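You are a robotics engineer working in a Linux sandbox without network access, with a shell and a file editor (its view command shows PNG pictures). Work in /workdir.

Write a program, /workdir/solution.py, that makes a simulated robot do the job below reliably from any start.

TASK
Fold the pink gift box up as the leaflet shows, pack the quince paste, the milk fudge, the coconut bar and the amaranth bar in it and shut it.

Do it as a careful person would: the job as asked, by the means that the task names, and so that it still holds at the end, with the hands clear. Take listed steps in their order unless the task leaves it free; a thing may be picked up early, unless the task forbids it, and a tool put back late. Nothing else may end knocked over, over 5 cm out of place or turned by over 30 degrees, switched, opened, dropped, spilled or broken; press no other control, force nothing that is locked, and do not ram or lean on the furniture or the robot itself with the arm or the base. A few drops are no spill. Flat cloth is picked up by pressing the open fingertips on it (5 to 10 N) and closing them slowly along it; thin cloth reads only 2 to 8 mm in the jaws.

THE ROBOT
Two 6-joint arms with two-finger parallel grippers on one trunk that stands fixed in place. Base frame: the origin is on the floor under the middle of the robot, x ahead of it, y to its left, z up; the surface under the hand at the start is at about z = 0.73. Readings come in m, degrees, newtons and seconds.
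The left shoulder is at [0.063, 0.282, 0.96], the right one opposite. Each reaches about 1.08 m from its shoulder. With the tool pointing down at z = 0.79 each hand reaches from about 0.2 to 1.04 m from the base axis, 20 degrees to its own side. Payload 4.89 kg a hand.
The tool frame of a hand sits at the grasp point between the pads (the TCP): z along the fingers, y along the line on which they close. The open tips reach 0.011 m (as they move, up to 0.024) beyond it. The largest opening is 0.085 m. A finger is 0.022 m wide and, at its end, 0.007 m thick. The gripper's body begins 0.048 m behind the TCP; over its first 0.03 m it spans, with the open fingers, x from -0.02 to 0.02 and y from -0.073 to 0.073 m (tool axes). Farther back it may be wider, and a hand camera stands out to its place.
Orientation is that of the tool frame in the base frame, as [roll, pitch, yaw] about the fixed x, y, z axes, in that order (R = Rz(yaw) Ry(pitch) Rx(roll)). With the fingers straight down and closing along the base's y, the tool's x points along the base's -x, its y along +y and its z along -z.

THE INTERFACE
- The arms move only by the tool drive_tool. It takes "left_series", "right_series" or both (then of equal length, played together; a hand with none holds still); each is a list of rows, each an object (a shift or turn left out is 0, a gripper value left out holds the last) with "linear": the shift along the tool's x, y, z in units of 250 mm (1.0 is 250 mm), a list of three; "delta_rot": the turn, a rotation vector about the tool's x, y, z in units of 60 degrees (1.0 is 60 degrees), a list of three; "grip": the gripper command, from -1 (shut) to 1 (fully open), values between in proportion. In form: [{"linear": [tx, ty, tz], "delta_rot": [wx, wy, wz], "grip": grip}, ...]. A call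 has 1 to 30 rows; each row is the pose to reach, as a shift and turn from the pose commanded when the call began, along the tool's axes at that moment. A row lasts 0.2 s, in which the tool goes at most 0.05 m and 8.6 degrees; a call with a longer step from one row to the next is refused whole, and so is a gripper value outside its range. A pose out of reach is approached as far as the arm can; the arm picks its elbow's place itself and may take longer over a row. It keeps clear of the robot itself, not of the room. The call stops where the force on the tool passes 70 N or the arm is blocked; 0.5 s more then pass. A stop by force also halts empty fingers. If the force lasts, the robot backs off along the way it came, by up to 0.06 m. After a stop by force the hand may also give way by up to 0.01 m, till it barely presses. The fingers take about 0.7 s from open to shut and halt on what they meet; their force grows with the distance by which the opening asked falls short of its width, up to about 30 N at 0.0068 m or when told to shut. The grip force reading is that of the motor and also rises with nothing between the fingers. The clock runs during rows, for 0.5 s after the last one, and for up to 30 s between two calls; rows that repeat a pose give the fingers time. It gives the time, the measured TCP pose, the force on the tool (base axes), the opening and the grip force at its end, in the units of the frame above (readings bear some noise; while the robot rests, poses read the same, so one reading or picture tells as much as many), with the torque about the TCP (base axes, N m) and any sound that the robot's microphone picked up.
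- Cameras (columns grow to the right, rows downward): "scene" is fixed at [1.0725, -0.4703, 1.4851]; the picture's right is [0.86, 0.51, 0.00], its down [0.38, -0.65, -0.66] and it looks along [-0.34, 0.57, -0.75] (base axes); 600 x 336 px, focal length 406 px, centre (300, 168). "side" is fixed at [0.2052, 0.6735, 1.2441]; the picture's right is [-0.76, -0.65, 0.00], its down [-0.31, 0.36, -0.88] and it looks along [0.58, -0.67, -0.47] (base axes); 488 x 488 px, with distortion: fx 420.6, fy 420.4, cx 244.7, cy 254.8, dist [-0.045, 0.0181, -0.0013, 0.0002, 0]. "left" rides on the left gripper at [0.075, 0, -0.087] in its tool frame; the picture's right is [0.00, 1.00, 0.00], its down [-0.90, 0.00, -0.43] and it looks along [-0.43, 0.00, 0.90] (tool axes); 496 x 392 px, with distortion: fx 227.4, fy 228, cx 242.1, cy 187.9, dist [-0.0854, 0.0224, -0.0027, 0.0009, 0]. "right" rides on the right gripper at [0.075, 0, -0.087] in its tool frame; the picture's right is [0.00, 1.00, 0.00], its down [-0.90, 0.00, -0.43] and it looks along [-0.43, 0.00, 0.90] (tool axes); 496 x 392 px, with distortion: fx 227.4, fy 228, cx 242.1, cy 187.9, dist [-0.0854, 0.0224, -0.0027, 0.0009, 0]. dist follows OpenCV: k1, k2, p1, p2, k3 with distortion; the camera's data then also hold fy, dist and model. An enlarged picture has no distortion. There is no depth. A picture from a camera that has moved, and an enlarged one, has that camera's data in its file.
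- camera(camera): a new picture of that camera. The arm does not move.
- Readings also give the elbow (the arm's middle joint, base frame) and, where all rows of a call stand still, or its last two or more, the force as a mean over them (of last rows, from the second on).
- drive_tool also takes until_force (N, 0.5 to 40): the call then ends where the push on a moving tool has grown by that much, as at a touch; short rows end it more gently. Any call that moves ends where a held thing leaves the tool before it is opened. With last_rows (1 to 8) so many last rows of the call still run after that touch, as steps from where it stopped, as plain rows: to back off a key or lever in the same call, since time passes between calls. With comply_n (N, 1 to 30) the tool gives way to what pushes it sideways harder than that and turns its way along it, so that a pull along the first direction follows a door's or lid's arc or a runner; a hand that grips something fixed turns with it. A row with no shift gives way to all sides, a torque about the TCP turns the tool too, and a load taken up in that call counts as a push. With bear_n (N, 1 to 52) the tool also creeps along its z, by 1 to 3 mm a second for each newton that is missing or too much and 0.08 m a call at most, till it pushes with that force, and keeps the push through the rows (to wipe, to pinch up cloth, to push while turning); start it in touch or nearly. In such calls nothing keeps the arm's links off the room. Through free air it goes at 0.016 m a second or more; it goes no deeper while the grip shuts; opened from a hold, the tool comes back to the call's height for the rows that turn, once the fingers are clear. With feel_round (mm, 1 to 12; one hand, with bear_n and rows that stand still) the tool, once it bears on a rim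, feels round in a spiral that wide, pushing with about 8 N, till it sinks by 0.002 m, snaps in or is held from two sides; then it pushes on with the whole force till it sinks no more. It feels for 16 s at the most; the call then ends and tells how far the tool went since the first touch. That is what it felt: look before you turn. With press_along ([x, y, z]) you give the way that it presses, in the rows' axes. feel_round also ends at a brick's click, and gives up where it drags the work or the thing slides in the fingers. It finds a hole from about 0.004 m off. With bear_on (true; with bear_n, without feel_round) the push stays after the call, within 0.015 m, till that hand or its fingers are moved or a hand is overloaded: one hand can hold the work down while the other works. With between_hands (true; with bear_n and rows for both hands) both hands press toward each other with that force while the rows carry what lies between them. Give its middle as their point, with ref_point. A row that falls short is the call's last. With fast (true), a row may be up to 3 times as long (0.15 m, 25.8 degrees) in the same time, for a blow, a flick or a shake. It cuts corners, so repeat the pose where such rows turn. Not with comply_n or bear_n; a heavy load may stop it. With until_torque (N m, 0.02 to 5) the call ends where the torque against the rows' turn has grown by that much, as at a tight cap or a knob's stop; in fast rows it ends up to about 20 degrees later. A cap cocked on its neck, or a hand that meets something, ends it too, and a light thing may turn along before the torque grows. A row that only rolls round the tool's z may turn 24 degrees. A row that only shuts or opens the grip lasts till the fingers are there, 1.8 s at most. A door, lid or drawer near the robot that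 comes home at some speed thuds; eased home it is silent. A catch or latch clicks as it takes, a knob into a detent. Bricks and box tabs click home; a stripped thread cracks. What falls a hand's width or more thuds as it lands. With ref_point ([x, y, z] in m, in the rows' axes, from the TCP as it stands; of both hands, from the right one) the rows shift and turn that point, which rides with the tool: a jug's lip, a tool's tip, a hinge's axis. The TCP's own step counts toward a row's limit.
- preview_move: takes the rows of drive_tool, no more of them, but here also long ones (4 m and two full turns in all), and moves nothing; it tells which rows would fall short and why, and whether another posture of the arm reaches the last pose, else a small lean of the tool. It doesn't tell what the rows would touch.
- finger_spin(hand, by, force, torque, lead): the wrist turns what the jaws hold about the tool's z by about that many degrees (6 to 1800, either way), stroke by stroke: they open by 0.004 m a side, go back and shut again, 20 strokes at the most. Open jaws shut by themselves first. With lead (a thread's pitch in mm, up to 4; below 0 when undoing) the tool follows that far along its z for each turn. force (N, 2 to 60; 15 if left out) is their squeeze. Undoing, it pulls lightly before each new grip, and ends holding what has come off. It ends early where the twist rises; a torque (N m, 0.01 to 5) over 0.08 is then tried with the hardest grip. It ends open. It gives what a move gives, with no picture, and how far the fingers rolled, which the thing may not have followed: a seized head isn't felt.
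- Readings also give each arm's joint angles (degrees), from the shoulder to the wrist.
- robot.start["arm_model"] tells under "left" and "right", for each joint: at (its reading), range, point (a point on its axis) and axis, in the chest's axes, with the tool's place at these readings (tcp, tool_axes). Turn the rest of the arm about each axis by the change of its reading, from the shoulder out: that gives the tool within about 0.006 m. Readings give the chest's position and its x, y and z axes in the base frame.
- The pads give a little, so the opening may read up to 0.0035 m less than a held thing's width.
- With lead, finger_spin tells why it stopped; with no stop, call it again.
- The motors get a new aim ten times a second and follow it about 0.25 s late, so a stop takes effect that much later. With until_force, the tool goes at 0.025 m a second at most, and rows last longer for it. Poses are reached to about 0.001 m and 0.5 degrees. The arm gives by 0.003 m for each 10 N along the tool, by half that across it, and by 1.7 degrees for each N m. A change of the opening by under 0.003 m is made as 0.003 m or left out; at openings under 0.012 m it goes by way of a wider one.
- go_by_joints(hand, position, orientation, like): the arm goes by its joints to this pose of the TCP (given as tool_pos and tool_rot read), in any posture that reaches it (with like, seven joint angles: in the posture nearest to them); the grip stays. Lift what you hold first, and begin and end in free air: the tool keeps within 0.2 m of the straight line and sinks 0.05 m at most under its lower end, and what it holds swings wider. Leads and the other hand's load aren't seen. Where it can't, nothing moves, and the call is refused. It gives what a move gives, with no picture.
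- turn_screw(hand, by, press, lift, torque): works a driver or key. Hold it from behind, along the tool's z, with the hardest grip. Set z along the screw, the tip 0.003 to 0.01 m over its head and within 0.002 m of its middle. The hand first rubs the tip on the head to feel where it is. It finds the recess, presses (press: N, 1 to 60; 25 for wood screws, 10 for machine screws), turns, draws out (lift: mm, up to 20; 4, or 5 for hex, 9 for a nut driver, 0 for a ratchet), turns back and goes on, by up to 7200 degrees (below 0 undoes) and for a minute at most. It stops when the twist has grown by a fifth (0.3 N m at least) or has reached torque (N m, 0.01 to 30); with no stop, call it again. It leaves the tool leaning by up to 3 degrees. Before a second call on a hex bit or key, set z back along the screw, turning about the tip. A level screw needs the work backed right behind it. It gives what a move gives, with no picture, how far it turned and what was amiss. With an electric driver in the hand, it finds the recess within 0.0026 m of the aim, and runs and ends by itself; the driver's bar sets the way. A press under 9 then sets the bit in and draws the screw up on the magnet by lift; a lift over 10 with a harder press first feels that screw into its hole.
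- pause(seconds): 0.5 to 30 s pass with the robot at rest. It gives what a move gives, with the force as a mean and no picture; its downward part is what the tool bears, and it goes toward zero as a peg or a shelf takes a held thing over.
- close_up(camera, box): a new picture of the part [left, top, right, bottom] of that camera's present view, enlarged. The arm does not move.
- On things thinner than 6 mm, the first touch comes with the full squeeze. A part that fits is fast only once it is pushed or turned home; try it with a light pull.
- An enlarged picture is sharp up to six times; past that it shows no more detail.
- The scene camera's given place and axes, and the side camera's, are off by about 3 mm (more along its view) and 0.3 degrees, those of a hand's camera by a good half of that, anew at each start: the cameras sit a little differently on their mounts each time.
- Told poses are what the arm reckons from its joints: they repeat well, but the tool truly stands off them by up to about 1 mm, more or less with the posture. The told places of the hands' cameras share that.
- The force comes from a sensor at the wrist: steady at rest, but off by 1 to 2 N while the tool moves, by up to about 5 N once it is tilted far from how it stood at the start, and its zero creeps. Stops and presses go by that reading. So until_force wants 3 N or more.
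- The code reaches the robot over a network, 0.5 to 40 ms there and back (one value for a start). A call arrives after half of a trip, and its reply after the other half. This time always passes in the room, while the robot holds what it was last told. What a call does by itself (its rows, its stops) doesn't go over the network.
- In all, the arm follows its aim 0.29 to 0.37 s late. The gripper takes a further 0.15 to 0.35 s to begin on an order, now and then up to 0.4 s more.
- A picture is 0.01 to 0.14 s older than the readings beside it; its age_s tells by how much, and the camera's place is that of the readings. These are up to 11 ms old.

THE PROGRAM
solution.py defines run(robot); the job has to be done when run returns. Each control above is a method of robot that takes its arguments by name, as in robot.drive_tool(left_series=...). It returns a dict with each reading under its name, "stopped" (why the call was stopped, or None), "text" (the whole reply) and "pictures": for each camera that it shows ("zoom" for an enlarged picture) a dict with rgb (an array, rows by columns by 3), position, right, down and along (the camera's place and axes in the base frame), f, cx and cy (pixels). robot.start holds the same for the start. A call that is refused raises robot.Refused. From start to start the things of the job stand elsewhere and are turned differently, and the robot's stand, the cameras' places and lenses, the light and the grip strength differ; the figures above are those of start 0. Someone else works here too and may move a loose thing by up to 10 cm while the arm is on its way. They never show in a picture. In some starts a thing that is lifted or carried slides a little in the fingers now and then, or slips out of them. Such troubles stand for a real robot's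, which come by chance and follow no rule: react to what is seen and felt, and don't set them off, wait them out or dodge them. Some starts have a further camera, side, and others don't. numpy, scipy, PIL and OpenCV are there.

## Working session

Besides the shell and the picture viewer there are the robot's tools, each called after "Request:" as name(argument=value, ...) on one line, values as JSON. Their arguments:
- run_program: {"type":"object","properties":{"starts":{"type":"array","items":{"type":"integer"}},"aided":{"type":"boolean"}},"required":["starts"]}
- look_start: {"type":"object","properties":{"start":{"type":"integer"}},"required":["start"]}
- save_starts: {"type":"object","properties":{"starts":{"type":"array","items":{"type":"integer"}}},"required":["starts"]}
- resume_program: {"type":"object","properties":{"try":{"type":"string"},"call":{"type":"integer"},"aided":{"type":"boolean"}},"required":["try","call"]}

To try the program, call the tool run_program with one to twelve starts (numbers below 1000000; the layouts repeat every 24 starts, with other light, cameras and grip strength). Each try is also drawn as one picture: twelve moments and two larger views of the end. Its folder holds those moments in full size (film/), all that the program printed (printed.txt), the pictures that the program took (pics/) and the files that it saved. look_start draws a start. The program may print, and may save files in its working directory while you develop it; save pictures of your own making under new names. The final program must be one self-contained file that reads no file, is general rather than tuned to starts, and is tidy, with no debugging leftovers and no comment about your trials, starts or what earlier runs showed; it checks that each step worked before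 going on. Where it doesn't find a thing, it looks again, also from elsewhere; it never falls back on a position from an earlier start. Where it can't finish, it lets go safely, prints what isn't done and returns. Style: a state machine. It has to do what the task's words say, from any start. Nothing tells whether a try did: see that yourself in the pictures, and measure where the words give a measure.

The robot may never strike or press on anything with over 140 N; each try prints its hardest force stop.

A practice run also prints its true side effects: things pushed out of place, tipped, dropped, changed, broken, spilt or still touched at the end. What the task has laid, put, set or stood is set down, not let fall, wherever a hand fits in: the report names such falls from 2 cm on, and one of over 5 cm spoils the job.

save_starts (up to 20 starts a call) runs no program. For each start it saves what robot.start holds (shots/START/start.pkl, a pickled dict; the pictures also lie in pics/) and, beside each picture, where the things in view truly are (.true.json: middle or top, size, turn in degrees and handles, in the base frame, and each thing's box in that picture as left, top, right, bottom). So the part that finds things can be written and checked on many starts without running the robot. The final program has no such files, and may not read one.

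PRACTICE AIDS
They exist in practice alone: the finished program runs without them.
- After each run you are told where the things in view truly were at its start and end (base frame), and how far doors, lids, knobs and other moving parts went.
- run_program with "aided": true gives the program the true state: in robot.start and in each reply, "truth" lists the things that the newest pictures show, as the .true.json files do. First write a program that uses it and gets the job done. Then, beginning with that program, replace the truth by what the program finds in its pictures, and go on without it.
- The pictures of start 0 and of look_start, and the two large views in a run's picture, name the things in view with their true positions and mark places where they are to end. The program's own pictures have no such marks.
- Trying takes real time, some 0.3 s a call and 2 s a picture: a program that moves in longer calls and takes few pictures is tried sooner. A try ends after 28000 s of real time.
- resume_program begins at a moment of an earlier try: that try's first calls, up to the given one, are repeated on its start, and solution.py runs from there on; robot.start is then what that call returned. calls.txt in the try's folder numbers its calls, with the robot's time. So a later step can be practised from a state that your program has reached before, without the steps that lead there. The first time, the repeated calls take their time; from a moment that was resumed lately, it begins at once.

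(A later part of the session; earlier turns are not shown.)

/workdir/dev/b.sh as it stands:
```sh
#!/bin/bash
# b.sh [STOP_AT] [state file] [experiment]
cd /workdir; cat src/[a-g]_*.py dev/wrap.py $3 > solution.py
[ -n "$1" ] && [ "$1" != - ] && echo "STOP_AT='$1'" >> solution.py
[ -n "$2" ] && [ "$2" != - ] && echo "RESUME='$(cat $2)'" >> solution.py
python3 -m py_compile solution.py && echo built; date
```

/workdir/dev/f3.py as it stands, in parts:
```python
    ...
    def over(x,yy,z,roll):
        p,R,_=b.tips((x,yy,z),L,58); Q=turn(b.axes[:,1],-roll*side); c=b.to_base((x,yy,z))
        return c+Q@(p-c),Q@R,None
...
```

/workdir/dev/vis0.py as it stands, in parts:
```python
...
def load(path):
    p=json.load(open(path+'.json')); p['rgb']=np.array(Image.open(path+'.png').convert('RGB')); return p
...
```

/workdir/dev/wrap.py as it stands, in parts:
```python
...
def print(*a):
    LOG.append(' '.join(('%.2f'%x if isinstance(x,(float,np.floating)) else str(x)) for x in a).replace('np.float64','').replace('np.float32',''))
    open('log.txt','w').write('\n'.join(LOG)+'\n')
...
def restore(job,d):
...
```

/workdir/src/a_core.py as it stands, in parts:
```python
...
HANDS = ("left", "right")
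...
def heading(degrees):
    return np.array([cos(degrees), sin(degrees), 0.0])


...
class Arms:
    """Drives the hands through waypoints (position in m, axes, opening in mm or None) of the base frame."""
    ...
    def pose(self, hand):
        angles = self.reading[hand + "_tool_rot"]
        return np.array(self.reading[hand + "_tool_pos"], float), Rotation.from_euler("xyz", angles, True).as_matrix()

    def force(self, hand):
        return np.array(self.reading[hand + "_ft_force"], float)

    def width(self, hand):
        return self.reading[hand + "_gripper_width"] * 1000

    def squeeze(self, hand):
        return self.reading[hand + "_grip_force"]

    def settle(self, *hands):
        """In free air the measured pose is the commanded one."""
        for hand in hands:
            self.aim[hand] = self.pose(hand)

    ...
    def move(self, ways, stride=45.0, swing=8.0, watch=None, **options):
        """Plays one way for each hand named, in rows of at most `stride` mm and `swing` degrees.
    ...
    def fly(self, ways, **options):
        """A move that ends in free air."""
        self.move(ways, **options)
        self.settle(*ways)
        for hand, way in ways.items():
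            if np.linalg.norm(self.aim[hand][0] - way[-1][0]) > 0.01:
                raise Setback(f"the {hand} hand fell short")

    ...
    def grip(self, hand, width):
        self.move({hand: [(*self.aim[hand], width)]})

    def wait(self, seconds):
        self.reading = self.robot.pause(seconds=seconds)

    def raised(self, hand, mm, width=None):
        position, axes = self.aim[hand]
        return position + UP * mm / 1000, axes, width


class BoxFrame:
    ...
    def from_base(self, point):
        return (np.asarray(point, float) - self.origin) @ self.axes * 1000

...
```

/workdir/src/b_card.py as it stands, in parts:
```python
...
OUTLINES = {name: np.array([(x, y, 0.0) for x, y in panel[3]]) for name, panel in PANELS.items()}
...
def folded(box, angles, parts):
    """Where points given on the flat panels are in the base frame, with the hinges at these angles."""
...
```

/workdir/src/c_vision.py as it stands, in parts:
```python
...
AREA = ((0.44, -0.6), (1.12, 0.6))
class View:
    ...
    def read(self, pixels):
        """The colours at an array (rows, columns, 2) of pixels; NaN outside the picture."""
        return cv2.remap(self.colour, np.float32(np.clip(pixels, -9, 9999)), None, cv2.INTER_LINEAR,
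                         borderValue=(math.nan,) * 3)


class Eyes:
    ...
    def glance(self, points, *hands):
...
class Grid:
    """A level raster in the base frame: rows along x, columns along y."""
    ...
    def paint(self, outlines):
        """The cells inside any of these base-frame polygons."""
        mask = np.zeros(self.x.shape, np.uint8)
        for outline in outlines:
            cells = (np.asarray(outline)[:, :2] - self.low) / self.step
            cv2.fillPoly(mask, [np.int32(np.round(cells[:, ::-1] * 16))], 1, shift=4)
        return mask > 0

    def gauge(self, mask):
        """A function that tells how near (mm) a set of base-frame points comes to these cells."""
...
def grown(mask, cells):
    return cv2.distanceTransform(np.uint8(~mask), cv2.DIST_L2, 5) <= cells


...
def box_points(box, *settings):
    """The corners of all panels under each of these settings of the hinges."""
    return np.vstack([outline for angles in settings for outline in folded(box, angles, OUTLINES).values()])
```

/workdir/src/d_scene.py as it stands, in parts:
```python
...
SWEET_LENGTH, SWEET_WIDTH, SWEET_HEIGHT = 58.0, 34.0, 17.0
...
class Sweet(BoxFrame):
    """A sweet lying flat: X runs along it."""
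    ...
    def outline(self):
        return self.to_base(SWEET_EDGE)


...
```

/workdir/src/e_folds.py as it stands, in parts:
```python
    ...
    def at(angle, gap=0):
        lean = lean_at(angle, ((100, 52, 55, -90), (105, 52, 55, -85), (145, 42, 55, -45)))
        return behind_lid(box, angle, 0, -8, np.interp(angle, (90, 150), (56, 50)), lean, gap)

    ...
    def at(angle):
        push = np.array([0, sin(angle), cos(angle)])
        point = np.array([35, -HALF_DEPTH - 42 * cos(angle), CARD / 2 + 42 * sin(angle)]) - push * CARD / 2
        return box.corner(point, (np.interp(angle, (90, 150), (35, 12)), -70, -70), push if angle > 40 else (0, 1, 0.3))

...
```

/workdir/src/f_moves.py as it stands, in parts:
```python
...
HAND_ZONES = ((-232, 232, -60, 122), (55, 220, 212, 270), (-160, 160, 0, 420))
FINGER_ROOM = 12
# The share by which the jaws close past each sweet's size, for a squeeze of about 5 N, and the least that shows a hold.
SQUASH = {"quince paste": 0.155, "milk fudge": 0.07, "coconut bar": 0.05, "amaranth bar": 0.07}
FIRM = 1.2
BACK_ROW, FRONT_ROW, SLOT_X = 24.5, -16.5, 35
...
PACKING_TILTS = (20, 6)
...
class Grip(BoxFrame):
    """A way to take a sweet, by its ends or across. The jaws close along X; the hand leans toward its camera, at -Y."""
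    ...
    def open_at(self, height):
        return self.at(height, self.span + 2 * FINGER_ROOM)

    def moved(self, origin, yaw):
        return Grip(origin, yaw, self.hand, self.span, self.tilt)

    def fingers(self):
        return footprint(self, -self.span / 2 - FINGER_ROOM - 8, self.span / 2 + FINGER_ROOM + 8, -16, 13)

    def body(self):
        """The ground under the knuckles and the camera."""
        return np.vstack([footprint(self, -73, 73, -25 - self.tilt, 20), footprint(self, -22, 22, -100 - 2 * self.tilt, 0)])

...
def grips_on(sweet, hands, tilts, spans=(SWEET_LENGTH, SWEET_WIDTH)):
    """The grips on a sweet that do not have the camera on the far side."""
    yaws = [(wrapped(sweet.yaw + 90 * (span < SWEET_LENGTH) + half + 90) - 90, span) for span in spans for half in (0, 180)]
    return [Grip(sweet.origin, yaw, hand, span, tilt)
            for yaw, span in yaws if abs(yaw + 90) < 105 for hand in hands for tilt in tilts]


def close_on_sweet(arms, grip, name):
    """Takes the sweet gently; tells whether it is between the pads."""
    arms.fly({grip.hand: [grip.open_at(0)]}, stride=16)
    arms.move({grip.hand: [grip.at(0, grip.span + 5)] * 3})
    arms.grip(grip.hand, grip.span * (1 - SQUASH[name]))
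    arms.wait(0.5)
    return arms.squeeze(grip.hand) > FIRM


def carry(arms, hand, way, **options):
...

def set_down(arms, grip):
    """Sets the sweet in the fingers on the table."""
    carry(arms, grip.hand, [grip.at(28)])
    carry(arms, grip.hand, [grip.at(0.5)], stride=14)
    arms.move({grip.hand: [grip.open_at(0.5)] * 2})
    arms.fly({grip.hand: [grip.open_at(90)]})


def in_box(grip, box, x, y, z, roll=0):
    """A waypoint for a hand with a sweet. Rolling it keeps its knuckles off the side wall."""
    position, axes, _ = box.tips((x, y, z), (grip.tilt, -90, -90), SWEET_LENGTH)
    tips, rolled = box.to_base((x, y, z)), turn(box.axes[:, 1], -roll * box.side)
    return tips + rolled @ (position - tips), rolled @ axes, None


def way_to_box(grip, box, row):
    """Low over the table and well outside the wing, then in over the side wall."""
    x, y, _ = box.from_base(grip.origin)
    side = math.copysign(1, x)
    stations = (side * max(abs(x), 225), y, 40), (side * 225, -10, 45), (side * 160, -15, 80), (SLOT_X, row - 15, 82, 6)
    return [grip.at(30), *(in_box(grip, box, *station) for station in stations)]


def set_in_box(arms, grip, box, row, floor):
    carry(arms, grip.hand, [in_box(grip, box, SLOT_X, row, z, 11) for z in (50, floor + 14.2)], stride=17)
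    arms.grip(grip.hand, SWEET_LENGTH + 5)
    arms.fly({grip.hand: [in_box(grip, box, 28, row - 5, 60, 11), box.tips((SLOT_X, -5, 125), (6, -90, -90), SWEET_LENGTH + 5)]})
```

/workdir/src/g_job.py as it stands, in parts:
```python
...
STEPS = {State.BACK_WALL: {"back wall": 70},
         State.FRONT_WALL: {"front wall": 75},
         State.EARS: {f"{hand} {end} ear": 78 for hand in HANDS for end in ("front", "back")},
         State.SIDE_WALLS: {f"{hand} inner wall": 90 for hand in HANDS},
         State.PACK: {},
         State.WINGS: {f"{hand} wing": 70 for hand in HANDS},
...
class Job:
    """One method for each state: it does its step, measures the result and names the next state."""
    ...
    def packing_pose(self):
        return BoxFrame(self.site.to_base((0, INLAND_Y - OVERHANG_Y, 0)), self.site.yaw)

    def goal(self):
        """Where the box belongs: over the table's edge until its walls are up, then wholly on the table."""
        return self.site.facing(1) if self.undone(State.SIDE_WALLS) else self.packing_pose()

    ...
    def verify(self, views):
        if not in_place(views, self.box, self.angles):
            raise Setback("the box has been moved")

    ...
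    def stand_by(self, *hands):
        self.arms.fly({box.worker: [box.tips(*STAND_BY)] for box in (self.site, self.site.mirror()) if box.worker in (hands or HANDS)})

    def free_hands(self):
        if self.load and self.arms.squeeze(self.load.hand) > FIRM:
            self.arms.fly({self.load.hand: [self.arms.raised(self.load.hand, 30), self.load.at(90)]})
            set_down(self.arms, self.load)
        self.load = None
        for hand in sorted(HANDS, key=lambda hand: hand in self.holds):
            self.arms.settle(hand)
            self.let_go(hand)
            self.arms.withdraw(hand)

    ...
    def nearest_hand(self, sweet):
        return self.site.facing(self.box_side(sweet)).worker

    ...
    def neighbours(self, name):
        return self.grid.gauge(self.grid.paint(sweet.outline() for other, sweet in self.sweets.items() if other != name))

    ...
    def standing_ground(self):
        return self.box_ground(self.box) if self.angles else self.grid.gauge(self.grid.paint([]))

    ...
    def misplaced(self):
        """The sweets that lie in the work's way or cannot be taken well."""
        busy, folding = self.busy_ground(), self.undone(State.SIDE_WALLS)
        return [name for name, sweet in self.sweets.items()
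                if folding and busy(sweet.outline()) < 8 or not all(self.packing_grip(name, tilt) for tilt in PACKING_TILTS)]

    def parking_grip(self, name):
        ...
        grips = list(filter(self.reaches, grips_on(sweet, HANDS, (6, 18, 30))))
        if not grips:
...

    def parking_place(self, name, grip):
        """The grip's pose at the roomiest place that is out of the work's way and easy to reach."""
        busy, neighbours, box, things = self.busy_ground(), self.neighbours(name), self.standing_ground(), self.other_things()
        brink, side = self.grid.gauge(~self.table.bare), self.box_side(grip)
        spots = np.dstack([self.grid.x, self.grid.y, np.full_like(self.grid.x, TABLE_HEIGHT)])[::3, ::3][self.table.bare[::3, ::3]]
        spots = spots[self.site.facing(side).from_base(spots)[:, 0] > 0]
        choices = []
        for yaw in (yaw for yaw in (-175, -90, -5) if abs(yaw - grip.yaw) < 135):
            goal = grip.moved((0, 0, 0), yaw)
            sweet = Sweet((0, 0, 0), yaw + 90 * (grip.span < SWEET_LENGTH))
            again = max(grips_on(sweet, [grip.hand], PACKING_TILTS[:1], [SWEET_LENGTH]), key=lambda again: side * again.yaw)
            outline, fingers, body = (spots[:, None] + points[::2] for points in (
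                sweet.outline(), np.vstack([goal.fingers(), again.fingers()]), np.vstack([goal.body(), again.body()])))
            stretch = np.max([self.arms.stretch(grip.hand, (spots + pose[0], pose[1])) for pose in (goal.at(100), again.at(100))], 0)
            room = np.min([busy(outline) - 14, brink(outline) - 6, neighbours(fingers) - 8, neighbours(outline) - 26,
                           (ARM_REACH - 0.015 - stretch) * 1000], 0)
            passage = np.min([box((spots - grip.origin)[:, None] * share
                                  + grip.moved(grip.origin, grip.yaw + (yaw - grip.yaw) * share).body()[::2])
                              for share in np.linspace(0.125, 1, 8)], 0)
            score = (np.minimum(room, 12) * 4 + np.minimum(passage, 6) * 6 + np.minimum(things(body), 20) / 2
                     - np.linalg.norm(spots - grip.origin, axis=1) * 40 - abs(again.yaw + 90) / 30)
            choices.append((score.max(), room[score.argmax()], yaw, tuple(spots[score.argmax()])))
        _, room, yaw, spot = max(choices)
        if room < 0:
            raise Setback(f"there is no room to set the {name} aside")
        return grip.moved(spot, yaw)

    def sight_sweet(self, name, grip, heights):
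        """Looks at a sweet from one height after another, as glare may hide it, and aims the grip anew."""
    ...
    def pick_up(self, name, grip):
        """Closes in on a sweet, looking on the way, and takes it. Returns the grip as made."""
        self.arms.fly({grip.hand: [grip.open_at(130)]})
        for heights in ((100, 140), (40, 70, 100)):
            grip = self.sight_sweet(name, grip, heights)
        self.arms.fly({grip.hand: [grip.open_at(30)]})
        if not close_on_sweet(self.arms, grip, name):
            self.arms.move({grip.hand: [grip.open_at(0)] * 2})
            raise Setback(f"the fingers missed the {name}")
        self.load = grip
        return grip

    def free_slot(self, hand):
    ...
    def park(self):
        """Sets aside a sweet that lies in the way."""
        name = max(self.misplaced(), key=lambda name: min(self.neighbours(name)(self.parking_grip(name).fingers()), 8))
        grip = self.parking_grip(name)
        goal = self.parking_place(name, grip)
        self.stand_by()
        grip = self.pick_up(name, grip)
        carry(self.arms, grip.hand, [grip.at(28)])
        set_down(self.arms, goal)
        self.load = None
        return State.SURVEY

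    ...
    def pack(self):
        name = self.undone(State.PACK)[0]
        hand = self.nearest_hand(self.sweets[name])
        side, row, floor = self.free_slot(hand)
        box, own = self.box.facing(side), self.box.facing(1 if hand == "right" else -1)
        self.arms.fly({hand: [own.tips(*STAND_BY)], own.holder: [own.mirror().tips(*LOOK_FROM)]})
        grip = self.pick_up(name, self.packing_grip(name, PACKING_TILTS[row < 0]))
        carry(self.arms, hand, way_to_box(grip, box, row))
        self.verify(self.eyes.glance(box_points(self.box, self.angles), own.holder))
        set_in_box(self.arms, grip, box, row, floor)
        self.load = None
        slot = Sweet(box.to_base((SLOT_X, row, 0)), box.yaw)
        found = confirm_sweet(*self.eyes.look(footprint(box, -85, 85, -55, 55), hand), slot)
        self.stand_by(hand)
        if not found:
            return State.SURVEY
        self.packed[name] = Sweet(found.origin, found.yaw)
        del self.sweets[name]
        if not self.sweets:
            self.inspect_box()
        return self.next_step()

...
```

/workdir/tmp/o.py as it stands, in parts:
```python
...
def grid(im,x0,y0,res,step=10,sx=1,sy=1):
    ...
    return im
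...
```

```bash
cd /workdir; cat > dev/x52.py <<'E'
def experiment(job,spy):
    a=job.arms; name='quince paste'; grip=job.parking_grip(name); h=grip.hand
    job.stand_by()
    def rd(tag,n=4):
        o=[f'{a.width(h):.1f}/{a.squeeze(h)}']
        for i in range(n): a.wait(0.5); o.append(f'{a.width(h):.1f}/{a.squeeze(h)}')
        print(tag,*o,a.force(h))
    a.fly({h:[grip.open_at(130)]})
    for heights in ((100,140),(40,70,100)): grip=job.sight_sweet(name,grip,heights)
    a.fly({h:[grip.open_at(30)]}); a.fly({h:[grip.open_at(0)]},stride=16); a.move({h:[grip.at(0,39.3)]*3}); rd('39',1)
    for w in (36.2,33.1,30.0): a.grip(h,w); rd(f'hold {w}',5)
    spy.camera(camera=h)
    a.fly({h:[grip.at(10)]}); rd('lifted',6)
    a.fly({h:[grip.at(0.5)]}); a.move({h:[grip.open_at(0.5)]*2}); a.fly({h:[grip.open_at(90)]})
E
dev/b.sh - runs/049_start10/state_38.b64 dev/x52.py; cat dev/x51.py | head -30
```

```text
built
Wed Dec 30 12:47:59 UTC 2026

def experiment(job,spy):
    arms=job.arms
    job.views_from_above(0)
    box=[t for t in spy.T.values() if t['name']=='pink gift box'][0]
    deep=abs(box['yaw']+116)<1
    for name in TINTS:
        t=spy.T[name]; s=Sweet((*t['centre'][:2],.73),t['yaw']); hand='left' if s.origin[1]>0 else 'right'
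        g=grip_on(s,hand,6)
        if arms.stretch(hand,g.at(100))>ARM_REACH: g=grip_on(s,hand,25)
        arms.fly({hand:[g.open_at(130),g.open_at(30)]}); arms.fly({hand:[g.open_at(0)]},stride=16)
        o=[]
        arms.move({hand:[(*g.at(0)[:2],64)]})
        for ask in ((60,57,54,51,48,45,42,30) if deep else (58,55,52,49)):
            arms.grip(hand,ask); a=(arms.width(hand),arms.squeeze(hand)); arms.wait(1.5); o.append(f'{ask}:{a[0]:.1f}/{a[1]:.1f}>{arms.width(hand):.1f}/{arms.squeeze(hand):.1f}')
        print(name,*o)
        arms.move({hand:[g.at(20)]}); o=[]
        for k in range(3):
            spy.camera(camera=hand); t=spy.T[name]; o.append((g.from_base(t['centre']).round(),t['size'],round(arms.width(hand),1),arms.squeeze(hand))); arms.wait(3)
        print('   ',*o)
        arms.move({hand:[g.at(0.5)]},stride=14); arms.move({hand:[g.open_at(0.5)]}); arms.fly({hand:[g.open_at(130)]})
        spy.camera(camera=hand); print('   ',spy.T[name])
```

Request:
resume_program(try="049_start10", call=38)

```text
start 10: the program ran to its end; ended at 91 s after 43 calls; force stops 0; side effects: none; picture: runs/051_start10/film.png
truly, at the start (base frame, m): pink gift box middle [0.688, -0.105, 0.731], turned -84.0 degrees; quince paste middle [0.919, 0.088, 0.739], turned 30.0 degrees; pink gift box inside top [0.692, -0.105, 0.732], turned -84.0 degrees; milk fudge middle [0.74, -0.383, 0.739], turned 2.0 degrees; coconut bar middle [0.881, -0.323, 0.739], turned 100.0 degrees; amaranth bar middle [0.748, 0.147, 0.739], turned -9.0 degrees; pink gift box left inner wall middle [0.671, 0.062, 0.731], turned to 0.0 degrees (shut 90.0, open 0.0); pink gift box left front ear middle [0.6, -0.007, 0.731], turned to -0.0 degrees (shut 90.0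, open 0.0); pink gift box left wall top middle [0.674, 0.034, 0.731], turned to 0.0 degrees (shut 90.0, open 0.0); pink gift box left outer wall middle [0.677, 0.006, 0.731], turned to -0.0 degrees (shut 90.0, open 0.0); brass wing nut middle [0.79, 0.297, 0.83], turned -90.0 degrees; pink gift box left back ear middle [0.755, 0.009, 0.731], turned to 0.0 degrees (shut 90.0, open 0.0); pink gift box front wall middle [0.61, -0.114, 0.731], turned to 0.0 degrees (shut 90.0, open 0.0); mill bridge middle [0.79, 0.361, 0.819], turned -90.0 degrees; pink gift box right inner wall middle [0.706, -0.273, 0.731], turned to 0.0 degrees (shut 90.0, open 0.0); pink gift box right front ear middle [0.622, -0.219, 0.731], turned to -0.0 degrees (shut 90.0, open 0.0)
truly, at the end (base frame, m): pink gift box middle [0.688, -0.105, 0.731], turned -84.0 degrees; quince paste middle [0.919, 0.087, 0.739], turned 30.0 degrees; pink gift box inside top [0.692, -0.105, 0.732], turned -84.0 degrees; milk fudge middle [0.74, -0.383, 0.739], turned 2.0 degrees; coconut bar middle [0.93, -0.336, 0.739], turned 90.0 degrees; amaranth bar middle [0.748, 0.147, 0.739], turned -9.0 degrees; pink gift box left lid wing middle [0.837, 0.007, 0.731], turned to 0.0 degrees (shut 90.0, open 0.0); new grinding disc middle [0.87, 0.221, 0.742], turned -90.0 degrees; pink gift box tuck flap middle [0.92, -0.081, 0.731], turned to -0.0 degrees (shut 90.0, open 0.0); pink gift box left back ear middle [0.755, 0.009, 0.731], turned to 0.0 degrees (shut 90.0, open 0.0); pink gift box lid middle [0.845, -0.089, 0.731], turned to -0.0 degrees (shut 90.0, open 0.0); brass wing nut middle [0.79, 0.297, 0.83], turned -90.0 degrees; pink gift box right inner wall middle [0.706, -0.273, 0.731], turned to 0.0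 degrees (shut 90.0, open 0.0); pink gift box back wall middle [0.768, -0.097, 0.731], turned to -0.0 degrees (shut 90.0, open 0.0); pink gift box right front ear middle [0.622, -0.219, 0.731], turned to -0.0 degrees (shut 90.0, open 0.0); pink gift box right wall top middle [0.703, -0.245, 0.731], turned to 0.0 degrees (shut 90.0, open 0.0)
truly, parts that move: pink gift box left inner wall turns from 90 (shut) to 0 (open) degrees: 0 at the start, 0 to 0 on the way, 0 at the end; pink gift box left front ear turns from 90 (shut) to 0 (open) degrees: -0 at the start, -0 to -0 on the way, -0 at the end; pink gift box left wall top turns from 90 (shut) to 0 (open) degrees: 0 at the start, 0 to 0 on the way, 0 at the end; pink gift box left outer wall turns from 90 (shut) to 0 (open) degrees: -0 at the start, -0 to -0 on the way, -0 at the end; pink gift box left back ear turns from 90 (shut) to 0 (open) degrees: 0 at the start, 0 to 0 on the way, 0 at the end; pink gift box front wall turns from 90 (shut) to 0 (open) degrees: 0 at the start, 0 to 0 on the way, 0 at the end; pink gift box right inner wall turns from 90 (shut) to 0 (open) degrees: 0 at the start, 0 to 0 on the way, 0 at the end; pink gift box right front ear turns from 90 (shut) to 0 (open) degrees: -0 at the start, -0 to -0 on the way, -0 at the end
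```

```bash
cd /workdir; cat runs/051*/log.txt; tail -n 30 runs/04[67]*/log.txt | cut -c1-220
```

```text
39 39.2/0.1 39.2/0.0 [ 0.  -0.1 -0.6]
hold 36.2 36.3/0.0 36.3/0.0 36.3/0.0 36.3/0.1 36.3/0.0 36.3/0.0 [ 0.1  0.2 -0.5]
hold 33.1 34.1/0.9 34.1/0.7 34.1/1.3 34.1/1.0 33.7/1.1 33.7/1.0 [ 0.5  0.  -0.7]
hold 30.0 30.8/2.4 30.8/1.5 30.8/2.5 30.8/1.8 30.8/2.4 30.8/1.7 [0.2 0.2 0.1]
lifted 30.8/2.2 30.8/1.8 30.8/2.4 30.8/2.5 30.8/2.4 30.8/1.9 30.8/2.0 [-0.2  0.8 -0.9]
[91s #81] end
==> runs/046_start17/log.txt <==
  197 [156. -20.  67.] w44 F [ 3.8 -7.3  2.7] box 604,22,-99 t1 bw=86 fw=89 lfe=94 liw=9 low=48 lwt=9 rbe=87 rfe=92
  199 [147. -14.  70.] w56 F [ 3.4 -8.9  2.8] box 605,20,-101 t2 bw=86 fw=89 lfe=94 liw=9 low=53 lwt=10 rbe=87 rfe=92
  201 [132.  -8.  75.] w56 F [ 4.6 -9.2  3.1] box 607,18,-103 t2 bw=86 fw=89 lfe=94 liw=11 low=56 lwt=11 rbe=87 rfe=92
  203 [116.  -8.  77.] w57 F [  4.5 -11.1   3.2] box 607,18,-104 t3 fw=89 lbe=90 lfe=94 liw=15 low=58 lwt=16 rbe=87 rfe=92
  205 [108.  -9.  78.] w57 F [  4.6 -10.9   2.5] box 608,18,-104 t3 fw=88 lbe=90 lfe=94 liw=15 low=60 lwt=19 rbe=87 rfe=92
  207 [99. -8. 77.] w57 F [  4.9 -12.2   2.5] box 609,17,-104 t3 fw=88 lbe=90 lfe=94 liw=16 low=61 lwt=26 rbe=87 rfe=92
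  209 [90. -9. 73.] w58 F [  4.5 -12.7   2.2] box 609,16,-105 t3 fw=87 lbe=90 lfe=94 liw=16 low=59 lwt=37 rbe=87 rfe=92
  211 [ 84. -10.  68.] w57 F [  5.4 -13.5   3.7] box 610,15,-105 t3 fw=87 lbe=90 lfe=94 liw=15 low=57 lwt=49 rbe=87 rfe=92
  213 [80. -9. 61.] w57 F [  4.7 -11.9   2.5] box 611,13,-106 t3 fw=86 lbe=90 lfe=94 liw=12 low=54 lwt=62 rbe=87 rfe=92
  215 [ 77. -11.  53.] w57 F [  5.8 -14.1   2.1] box 612,13,-106 t3 fw=86 lbe=90 lfe=94 liw=14 low=52 lwt=72 rbe=87 rfe=92
  217 [ 74. -11.  45.] w57 F [  5.7 -15.1   2.3] box 612,13,-107 t3 fw=86 lbe=90 lfe=94 liw=13 low=51 lwt=82 rbe=87 rfe=92
  219 [ 73. -11.  37.] w57 F [  6.7 -15.3   2.8] box 613,12,-107 t3 fw=85 lbe=90 lfe=94 liw=13 low=50 lwt=90 rbe=87 rfe=92
  221 [ 70. -11.  29.] w57 F [  7.1 -16.3   2.6] box 614,12,-108 t3 fw=84 lbe=90 lfe=94 liw=12 low=51 lwt=98 rbe=87 rfe=92
  223 [ 66. -11.  27.] w50 F [  7.  -14.7   2.6] box 614,11,-108 t2 fw=84 lbe=90 lfe=94 liw=11 low=50 lwt=101 rbe=87 rfe=92
  225 [ 67. -10.  25.] w45 F [  0.1 -14.4   6.8] box 614,11,-108 t1 fw=84 lbe=90 lfe=94 liw=12 low=46 lwt=102 rbe=87 rfe=92
  227 [70. -9. 20.] w40 F [  0.2 -12.4   7.1] box 613,12,-109 t1 fw=86 lbe=90 lfe=94 liw=12 low=39 lwt=104 rbe=87 rfe=92
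  229 [73. -9. 15.] w35 F [  0.8 -12.    8.1] box 611,11,-110 fw=89 lbe=90 lfe=94 liw=12 low=35 lwt=106 rbe=86 rfe=92
  231 [75. -8. 14.] w35 F [ -2.2 -12.3  11.1] box 611,11,-110 fw=90 lbe=90 lfe=94 liw=12 low=32 lwt=106 rbe=86 rfe=92
  233 [75. -8. 14.] w35 F [ -1.9 -12.2  11.4] box 611,11,-110 fw=90 lbe=90 lfe=94 liw=12 low=32 lwt=106 rbe=86 rfe=92
  235 [81. -8. 14.] w35 F [-4.7 -8.5  9.3] box 609,12,-110 fw=91 lbe=90 lfe=94 liw=12 low=27 lwt=106 rbe=86 rfe=92
  237 [81. -8. 14.] w35 F [-4.4 -8.7  9.3] box 609,12,-110 fw=91 lbe=90 lfe=94 liw=12 low=27 lwt=106 rbe=86 rfe=92
  239 [81. -8. 14.] w35 F [-4.6 -8.4  9.3] box 609,12,-110 fw=91 lbe=90 lfe=94 liw=12 low=27 lwt=106 rbe=86 rfe=92
  241 [81. -8. 14.] w35 F [-4.5 -8.7  9.3] box 609,12,-110 fw=91 lbe=90 lfe=94 liw=12 low=27 lwt=106 rbe=86 rfe=92
  243 [81. -8. 14.] w35 F [-4.3 -8.8  9.4] box 609,12,-110 fw=91 lbe=90 lfe=94 liw=12 low=27 lwt=106 rbe=86 rfe=92
  245 [82. -9. 14.] w35 F [ -3.  -12.4  12.6] box 609,13,-109 fw=90 lbe=90 lfe=94 liw=10 low=27 lwt=106 rbe=86 rfe=92
  247 [82. -9. 14.] w35 F [ -3.  -12.2  12.2] box 609,13,-109 fw=90 lbe=90 lfe=94 liw=10 low=27 lwt=106 rbe=86 rfe=92
   ! 248 wrap_side_wall/slow stopped in row 3 (left hand): the held thing left the tool; the commanded pose is now the measured one
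  250 [83. -6. 63.] w35 F [ 2.3 -9.2 -0.9] box 610,14,-106 t5 fw=88 lbe=90 lfe=94 low=57 lwt=44 rbe=86 rfe=92
35.10
[345s #250] end

==> runs/047_start0/log.txt <==
quince paste 60:60.4/0.0>60.4/0.1 57:57.8/0.4>57.8/1.1 54:53.1/1.9>53.1/1.6 51:51.5/2.4>51.5/3.6 48:49.2/4.9>49.2/4.6 45:46.9/7.6>46.9/8.0 42:44.9/7.7>44.9/6.7 30:36.0/15.0>34.0/12.8
    (array([-0.,  1., 26.]), [0.058, 0.034, 0.017], 33.7, 12.6) (array([-0.,  1., 27.]), [0.058, 0.034, 0.017], 33.7, 12.4) (array([-0.,  1., 27.]), [0.058, 0.034, 0.017], 33.7, 12.8)
    {'name': 'quince paste', 'centre': [0.707, 0.417, 0.739], 'size': [0.058, 0.034, 0.017], 'yaw': 152.0, 'tilt': 0, 'foot_top_z': [0.73, 0.747]}
milk fudge 60:60.4/0.0>60.4/0.0 57:57.8/1.0>57.8/0.8 54:56.1/5.0>56.1/5.1 51:54.1/11.2>54.1/11.8 48:52.1/12.8>52.1/12.6 45:49.5/17.1>49.5/16.8 42:46.9/15.7>46.9/16.5 30:43.2/25.2>41.6/25.4
    (array([ 0.,  0., 26.]), [0.058, 0.034, 0.017], 41.3, 23.9) (array([ 0.,  0., 26.]), [0.058, 0.034, 0.017], 41.3, 24.4) (array([ 0.,  0., 26.]), [0.058, 0.034, 0.017], 41.3, 23.5)
    {'name': 'milk fudge', 'centre': [0.698, -0.152, 0.739], 'size': [0.058, 0.034, 0.017], 'yaw': 58.0, 'tilt': 0, 'foot_top_z': [0.73, 0.747]}
coconut bar 60:60.4/0.1>60.4/0.1 57:58.1/0.6>58.1/0.4 54:58.1/13.6>58.1/13.3 51:58.1/29.2>58.1/28.4 48:58.1/28.5>58.1/28.3 45:58.1/28.6>58.1/28.8 42:58.1/29.0>58.1/28.8 30:58.1/27.7>58.1/28.8
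    (array([ 0.,  0., 28.]), [0.058, 0.034, 0.017], 58.1, 28.9) (array([ 0.,  0., 28.]), [0.058, 0.034, 0.017], 58.1, 28.7) (array([ 0.,  0., 28.]), [0.058, 0.034, 0.017], 58.1, 28.6)
    {'name': 'coconut bar', 'centre': [0.773, -0.17, 0.739], 'size': [0.058, 0.034, 0.017], 'yaw': -116.0, 'tilt': 0, 'foot_top_z': [0.73, 0.747]}
amaranth bar 60:60.4/0.1>60.4/0.0 57:57.8/0.9>57.8/1.0 54:56.1/5.1>56.1/4.9 51:54.5/12.4>54.5/12.7 48:52.5/16.1>52.5/16.5 45:49.5/14.6>49.5/14.8 42:47.5/17.3>47.5/17.4 30:45.9/24.2>45.9/24.5
    (array([-0.,  2., 27.]), [0.058, 0.034, 0.017], 44.6, 25.0) (array([-0.,  2., 27.]), [0.058, 0.034, 0.017], 44.6, 24.6) (array([-0.,  2., 27.]), [0.058, 0.034, 0.017], 44.6, 25.1)
    {'name': 'amaranth bar', 'centre': [0.952, 0.303, 0.739], 'size': [0.058, 0.034, 0.017], 'yaw': -13.0, 'tilt': 0, 'foot_top_z': [0.73, 0.747]}
[195s #127] end

==> runs/047_start2/log.txt <==
quince paste 58:58.3/0.1>58.3/0.0 55:54.9/1.3>54.9/0.8 52:52.4/2.2>52.4/1.9 49:49.9/4.2>49.9/4.3
    (array([ 0.,  1., 28.]), [0.058, 0.034, 0.017], 49.6, 3.7) (array([ 0.,  1., 28.]), [0.058, 0.034, 0.017], 49.6, 3.8) (array([ 0.,  1., 28.]), [0.058, 0.034, 0.017], 49.6, 3.5)
    {'name': 'quince paste', 'centre': [0.64, 0.436, 0.739], 'size': [0.058, 0.034, 0.017], 'yaw': -162.0, 'tilt': 0, 'foot_top_z': [0.73, 0.747]}
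milk fudge 58:58.3/0.1>58.3/0.0 55:56.4/3.3>56.4/2.6 52:54.2/9.2>54.2/10.3 49:53.3/16.5>53.3/15.8
    (array([ 0.,  0., 28.]), [0.058, 0.034, 0.017], 53.3, 16.3) (array([ 0.,  0., 28.]), [0.058, 0.034, 0.017], 53.3, 15.7) (array([ 0.,  0., 28.]), [0.058, 0.034, 0.017], 53.3, 15.8)
    {'name': 'milk fudge', 'centre': [0.842, -0.101, 0.739], 'size': [0.058, 0.034, 0.017], 'yaw': 135.0, 'tilt': 0, 'foot_top_z': [0.73, 0.747]}
coconut bar 58:58.3/0.0>58.3/0.0 55:58.0/9.3>58.0/9.6 52:58.0/20.0>58.0/19.9 49:58.0/34.1>58.0/33.6
    (array([ 0.,  0., 28.]), [0.058, 0.034, 0.017], 58.0, 33.7) (array([ 0.,  0., 28.]), [0.058, 0.034, 0.017], 58.0, 33.8) (array([ 0.,  0., 28.]), [0.058, 0.034, 0.017], 58.0, 34.4)
    {'name': 'coconut bar', 'centre': [0.683, -0.167, 0.739], 'size': [0.058, 0.034, 0.017], 'yaw': -63.0, 'tilt': 0, 'foot_top_z': [0.73, 0.747]}
amaranth bar 58:58.3/0.1>58.3/0.1 55:56.4/2.4>56.4/3.5 52:54.9/10.6>54.9/10.7 49:54.2/17.7>54.2/17.9
    (array([ 0.,  0., 28.]), [0.058, 0.034, 0.017], 54.2, 17.1) (array([ 0.,  0., 28.]), [0.058, 0.034, 0.017], 54.2, 18.0) (array([ 0.,  0., 28.]), [0.058, 0.034, 0.017], 54.2, 17.3)
    {'name': 'amaranth bar', 'centre': [0.826, 0.292, 0.739], 'size': [0.058, 0.034, 0.017], 'yaw': -125.0, 'tilt': 0, 'foot_top_z': [0.73, 0.747]}
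[142s #95] end
```

```bash
cd /workdir; cat > dev/ed.py <<'E'
def sub(f,a,b):
    f='/workdir/src/'+f; s=open(f).read(); assert s.count(a)==1,(f,s.count(a),a); open(f,'w').write(s.replace(a,b))
E
python3 - <<'E'
exec(open('dev/ed.py').read())
sub('f_moves.py','FIRM = 1.2','FIRM = 0.5')
sub('f_moves.py','''    """Takes the sweet gently; tells whether it is between the pads."""
    arms.fly({grip.hand: [grip.open_at(0)]}, stride=16)
    arms.move({grip.hand: [grip.at(0, grip.span + 5)] * 3})
    arms.grip(grip.hand, grip.span * (1 - SQUASH[name]))
    arms.wait(0.5)
''','''    """Takes the sweet; tells whether it is between the pads. A quick squeeze dents it, so the jaws take short steps."""
    first, *widths = np.arange(grip.span * (1 - SQUASH[name]), grip.span + 2 * JAW_STEP, JAW_STEP)[::-1]
    arms.fly({grip.hand: [grip.open_at(0)]}, stride=16)
    arms.move({grip.hand: [grip.at(0, first)] * 3})
    for width in widths:
        arms.grip(grip.hand, width)
        arms.wait(0.5)
''')
sub('f_moves.py','FINGER_ROOM = 12\n','FINGER_ROOM, JAW_STEP = 12, 3.1\n')
sub('f_moves.py','''def set_down(arms, grip):
    """Sets the sweet in the fingers on the table."""
    carry(arms, grip.hand, [grip.at(28)])
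    carry(arms, grip.hand, [grip.at(0.5)], stride=14)
    arms.move({grip.hand: [grip.open_at(0.5)] * 2})
    arms.fly({grip.hand: [grip.open_at(90)]})
''','''def set_down(arms, grip):
    """Sets the sweet on the table under the hand. If it seems to be gone, the fingers open just clear of where it may lie."""
    height = 0.5 if arms.squeeze(grip.hand) > FIRM else 16
    arms.fly({grip.hand: [grip.at(height)]}, stride=14)
    arms.move({grip.hand: [grip.open_at(height)] * 2})
    arms.fly({grip.hand: [grip.open_at(90)]})


def put_back(arms, grip, way):
    """Goes back along the way of a sweet and sets it down where it was taken."""
    arms.settle(grip.hand)
    nearest = np.argmin([np.linalg.norm(waypoint[0] - arms.aim[grip.hand][0]) for waypoint in way])
    arms.fly({grip.hand: way[:max(nearest, 1)][::-1]})
    set_down(arms, grip)
''')
sub('f_moves.py','''def set_in_box(arms, grip, box, row, floor):
    carry(arms, grip.hand, [in_box(grip, box, SLOT_X, row, z, 11) for z in (50, floor + 14.2)], stride=17)
    arms.grip''','''def way_into_box(grip, box, row, floor):
    return [in_box(grip, box, SLOT_X, row, z, 11) for z in (50, floor + 14.2)]


def release_in_box(arms, grip, box, row):
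    arms.grip''')
sub('g_job.py','''        if self.load and self.arms.squeeze(self.load.hand) > FIRM:
            self.arms.fly({self.load.hand: [self.arms.raised(self.load.hand, 30), self.load.at(90)]})
            set_down(self.arms, self.load)
        self.load = None
''','''        if self.load:
            put_back(self.arms, *self.load)
        self.load = None
''')
sub('g_job.py','''        self.load = grip
        return grip
''','''        return grip
''')
sub('g_job.py','''        carry(self.arms, grip.hand, [grip.at(28)])
        set_down(self.arms, goal)
''','''        way = [grip.at(28), goal.at(28)]
        self.load = grip, way
        carry(self.arms, grip.hand, way[:1])
        carry(self.arms, grip.hand, way[1:])
        set_down(self.arms, goal)
''')
sub('g_job.py','''        carry(self.arms, hand, way_to_box(grip, box, row))
        self.verify(self.eyes.glance(box_points(self.box, self.angles), own.holder))
        set_in_box(self.arms, grip, box, row, floor)
        self.load = None
''','''        over, down = way_to_box(grip, box, row), way_into_box(grip, box, row, floor)
        self.load = grip, over + down
        carry(self.arms, hand, over[:3])
        self.verify(self.eyes.glance(box_points(self.box, self.angles), own.holder))
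        carry(self.arms, hand, over[3:])
        self.verify(self.eyes.glance(box_points(self.box, self.angles), own.holder))
        carry(self.arms, hand, down, stride=17)
        self.load = None
        release_in_box(self.arms, grip, box, row)
''')
sub('g_job.py','''            again = max(grips_on(sweet, [grip.hand], PACKING_TILTS[:1], [SWEET_LENGTH]), key=lambda again: side * again.yaw)
''','''            again = max(grips_on(sweet, [grip.hand], [6], [SWEET_LENGTH]), key=lambda again: side * again.yaw)
''')
sub('g_job.py','''            stretch = np.max([self.arms.stretch(grip.hand, (spots + pose[0], pose[1])) for pose in (goal.at(100), again.at(100))], 0)
''','''            poses = [goal.at(100)] + [again.leaning(tilt).at(100) for tilt in PACKING_TILTS]
            stretch = np.max([self.arms.stretch(grip.hand, (spots + position, axes)) for position, axes, _ in poses], 0)
''')
sub('f_moves.py','''    def fingers(self):''','''    def leaning(self, tilt):
        return Grip(self.origin, self.yaw, self.hand, self.span, tilt)

    def fingers(self):''')
E
cat > dev/plan.py <<'E'
"""offline: the parking loop on saved first surveys, with sweets moved at random"""
import glob,sys,os,types,copy
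for f in sorted(glob.glob('/workdir/src/[a-g]_*.py'))+['/workdir/dev/wrap.py']: exec(compile(open(f).read(),f,'exec'))
import builtins; print=builtins.print
def job_from(f):
    R=pickle.loads(zlib.decompress(base64.b64decode(open(f).read())))
    job=Job.__new__(Job); job.grid=Grid(*AREA,0.002); job.arms=Arms.__new__(Arms); job.eyes=types.SimpleNamespace(mounts={h:np.zeros(6) for h in HANDS})
    job.arms.shoulders={h:np.add((0,0,0.96),R['_model'][h]['point'][0]) for h in HANDS}; restore(job,R); return job
def parks(job,rng):
    o=[]
    while job.misplaced():
        if len(o)>8: return o+['LOOP']
        try:
            name=max(job.misplaced(), key=lambda name: min(job.neighbours(name)(job.parking_grip(name).fingers()), 8))
            g=job.parking_grip(name); goal=job.parking_place(name,g)
        except Setback as e: return o+['FAIL '+str(e)]
        w=job.sweets[name]; box=job.standing_ground()
        cl=min(box(g.moved(g.origin+(goal.origin-g.origin)*s,g.yaw+(goal.yaw-g.yaw)*s).body()) for s in np.linspace(0,1,12))
        fl=job.neighbours(name)(g.fingers())
        job.sweets[name]=Sweet(goal.origin+np.r_[rng.normal(0,.0015,2),0],w.yaw+goal.yaw-g.yaw+rng.normal(0,2))
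        job.table.bare|=grown(job.grid.paint(s.outline() for s in job.sweets.values()),9)&job.table.behind_edge
        o.append(name[:3]+g.hand[0]+(f'!box{cl:.0f}' if cl<3 else '')+(f'!fing{fl:.0f}' if fl<1 else '')+('!hand' if g.hand!=job.nearest_hand(w) else ''))
    return o
def shove(job,rng):
    while True:
        name=rng.choice(list(job.sweets)); w=job.sweets[name]; n=Sweet(w.origin+heading(rng.uniform(0,360))*rng.uniform(.04,.1),w.yaw+rng.normal(0,15))
        box=job.standing_ground() if job.angles else job.grid.gauge(job.grid.paint(folded(job.box,{},OUTLINES).values()))
        if job.grid.gauge(~job.table.bare)(n.outline())>10 and job.neighbours(name)(n.outline())>15 and box(n.outline())>15 and n.origin[0]<1.0: job.sweets[name]=n; return
def one(f):
    rng=np.random.default_rng(0); job=job_from(f); base=copy.deepcopy(job); out=[f.split('/')[-2][4:]+' '+' '.join(parks(job,rng))]
    for k in range(int(sys.argv[1])):
        j=copy.deepcopy(base); shove(j,rng); o=parks(j,rng)
        if any('!' in x or 'LOOP' in x or 'FAIL' in x for x in o): out.append('   flat '+' '.join(o))
        j=copy.deepcopy(job); j.angles={h:90 for st in list(STEPS)[:4] for h in STEPS[st]}; j.box=j.packing_pose(); shove(j,rng); pos={n[:3]:j.box.from_base(w.origin)[:2].round() for n,w in j.sweets.items()}; o=parks(j,rng)
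        if any('!' in x or 'LOOP' in x or 'FAIL' in x for x in o): out.append('   stand '+' '.join(o)+str(pos[o[0][:3]] if o[0][:3] in pos else ''))
    return '\n'.join(out)
if __name__=='__main__':
    F={}
    for d in sorted(glob.glob('/workdir/runs/04[89]*')+glob.glob('/workdir/runs/05[2-9]*')):
        S=sorted(glob.glob(d+'/state_*.b64'),key=lambda f:int(f.split('_')[-1][:-4]))
        if len(S)>3 and S[0].endswith('_2.b64'): F[int(d.split('start')[1])%24]=S[1]
    from multiprocessing import Pool
    for o in Pool().map(one,[F[k] for k in sorted(F)]): print(o)
E
nproc; time python3 dev/plan.py 4
```

```text
2
start0 milr amal
start1 cocr milr amal
start2 cocr milr amal
start3 milr
start4 milr amal
start5 quil amal
start6 milr
start7 cocr quil milr amal
start8 cocr milr amal
start10 cocr quil
   stand milr!box0[187.  83.]
start11 amal
start12 cocr milr quil
start13 cocr quil
start14 quil milr amal
   stand amal!box0[-150.   87.]
start17 quil milr
real	1m15.392s
user	2m25.542s
sys	0m2.760s
```

```bash
cd /workdir; dev/b.sh
```

```text
built
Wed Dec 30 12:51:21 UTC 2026
```

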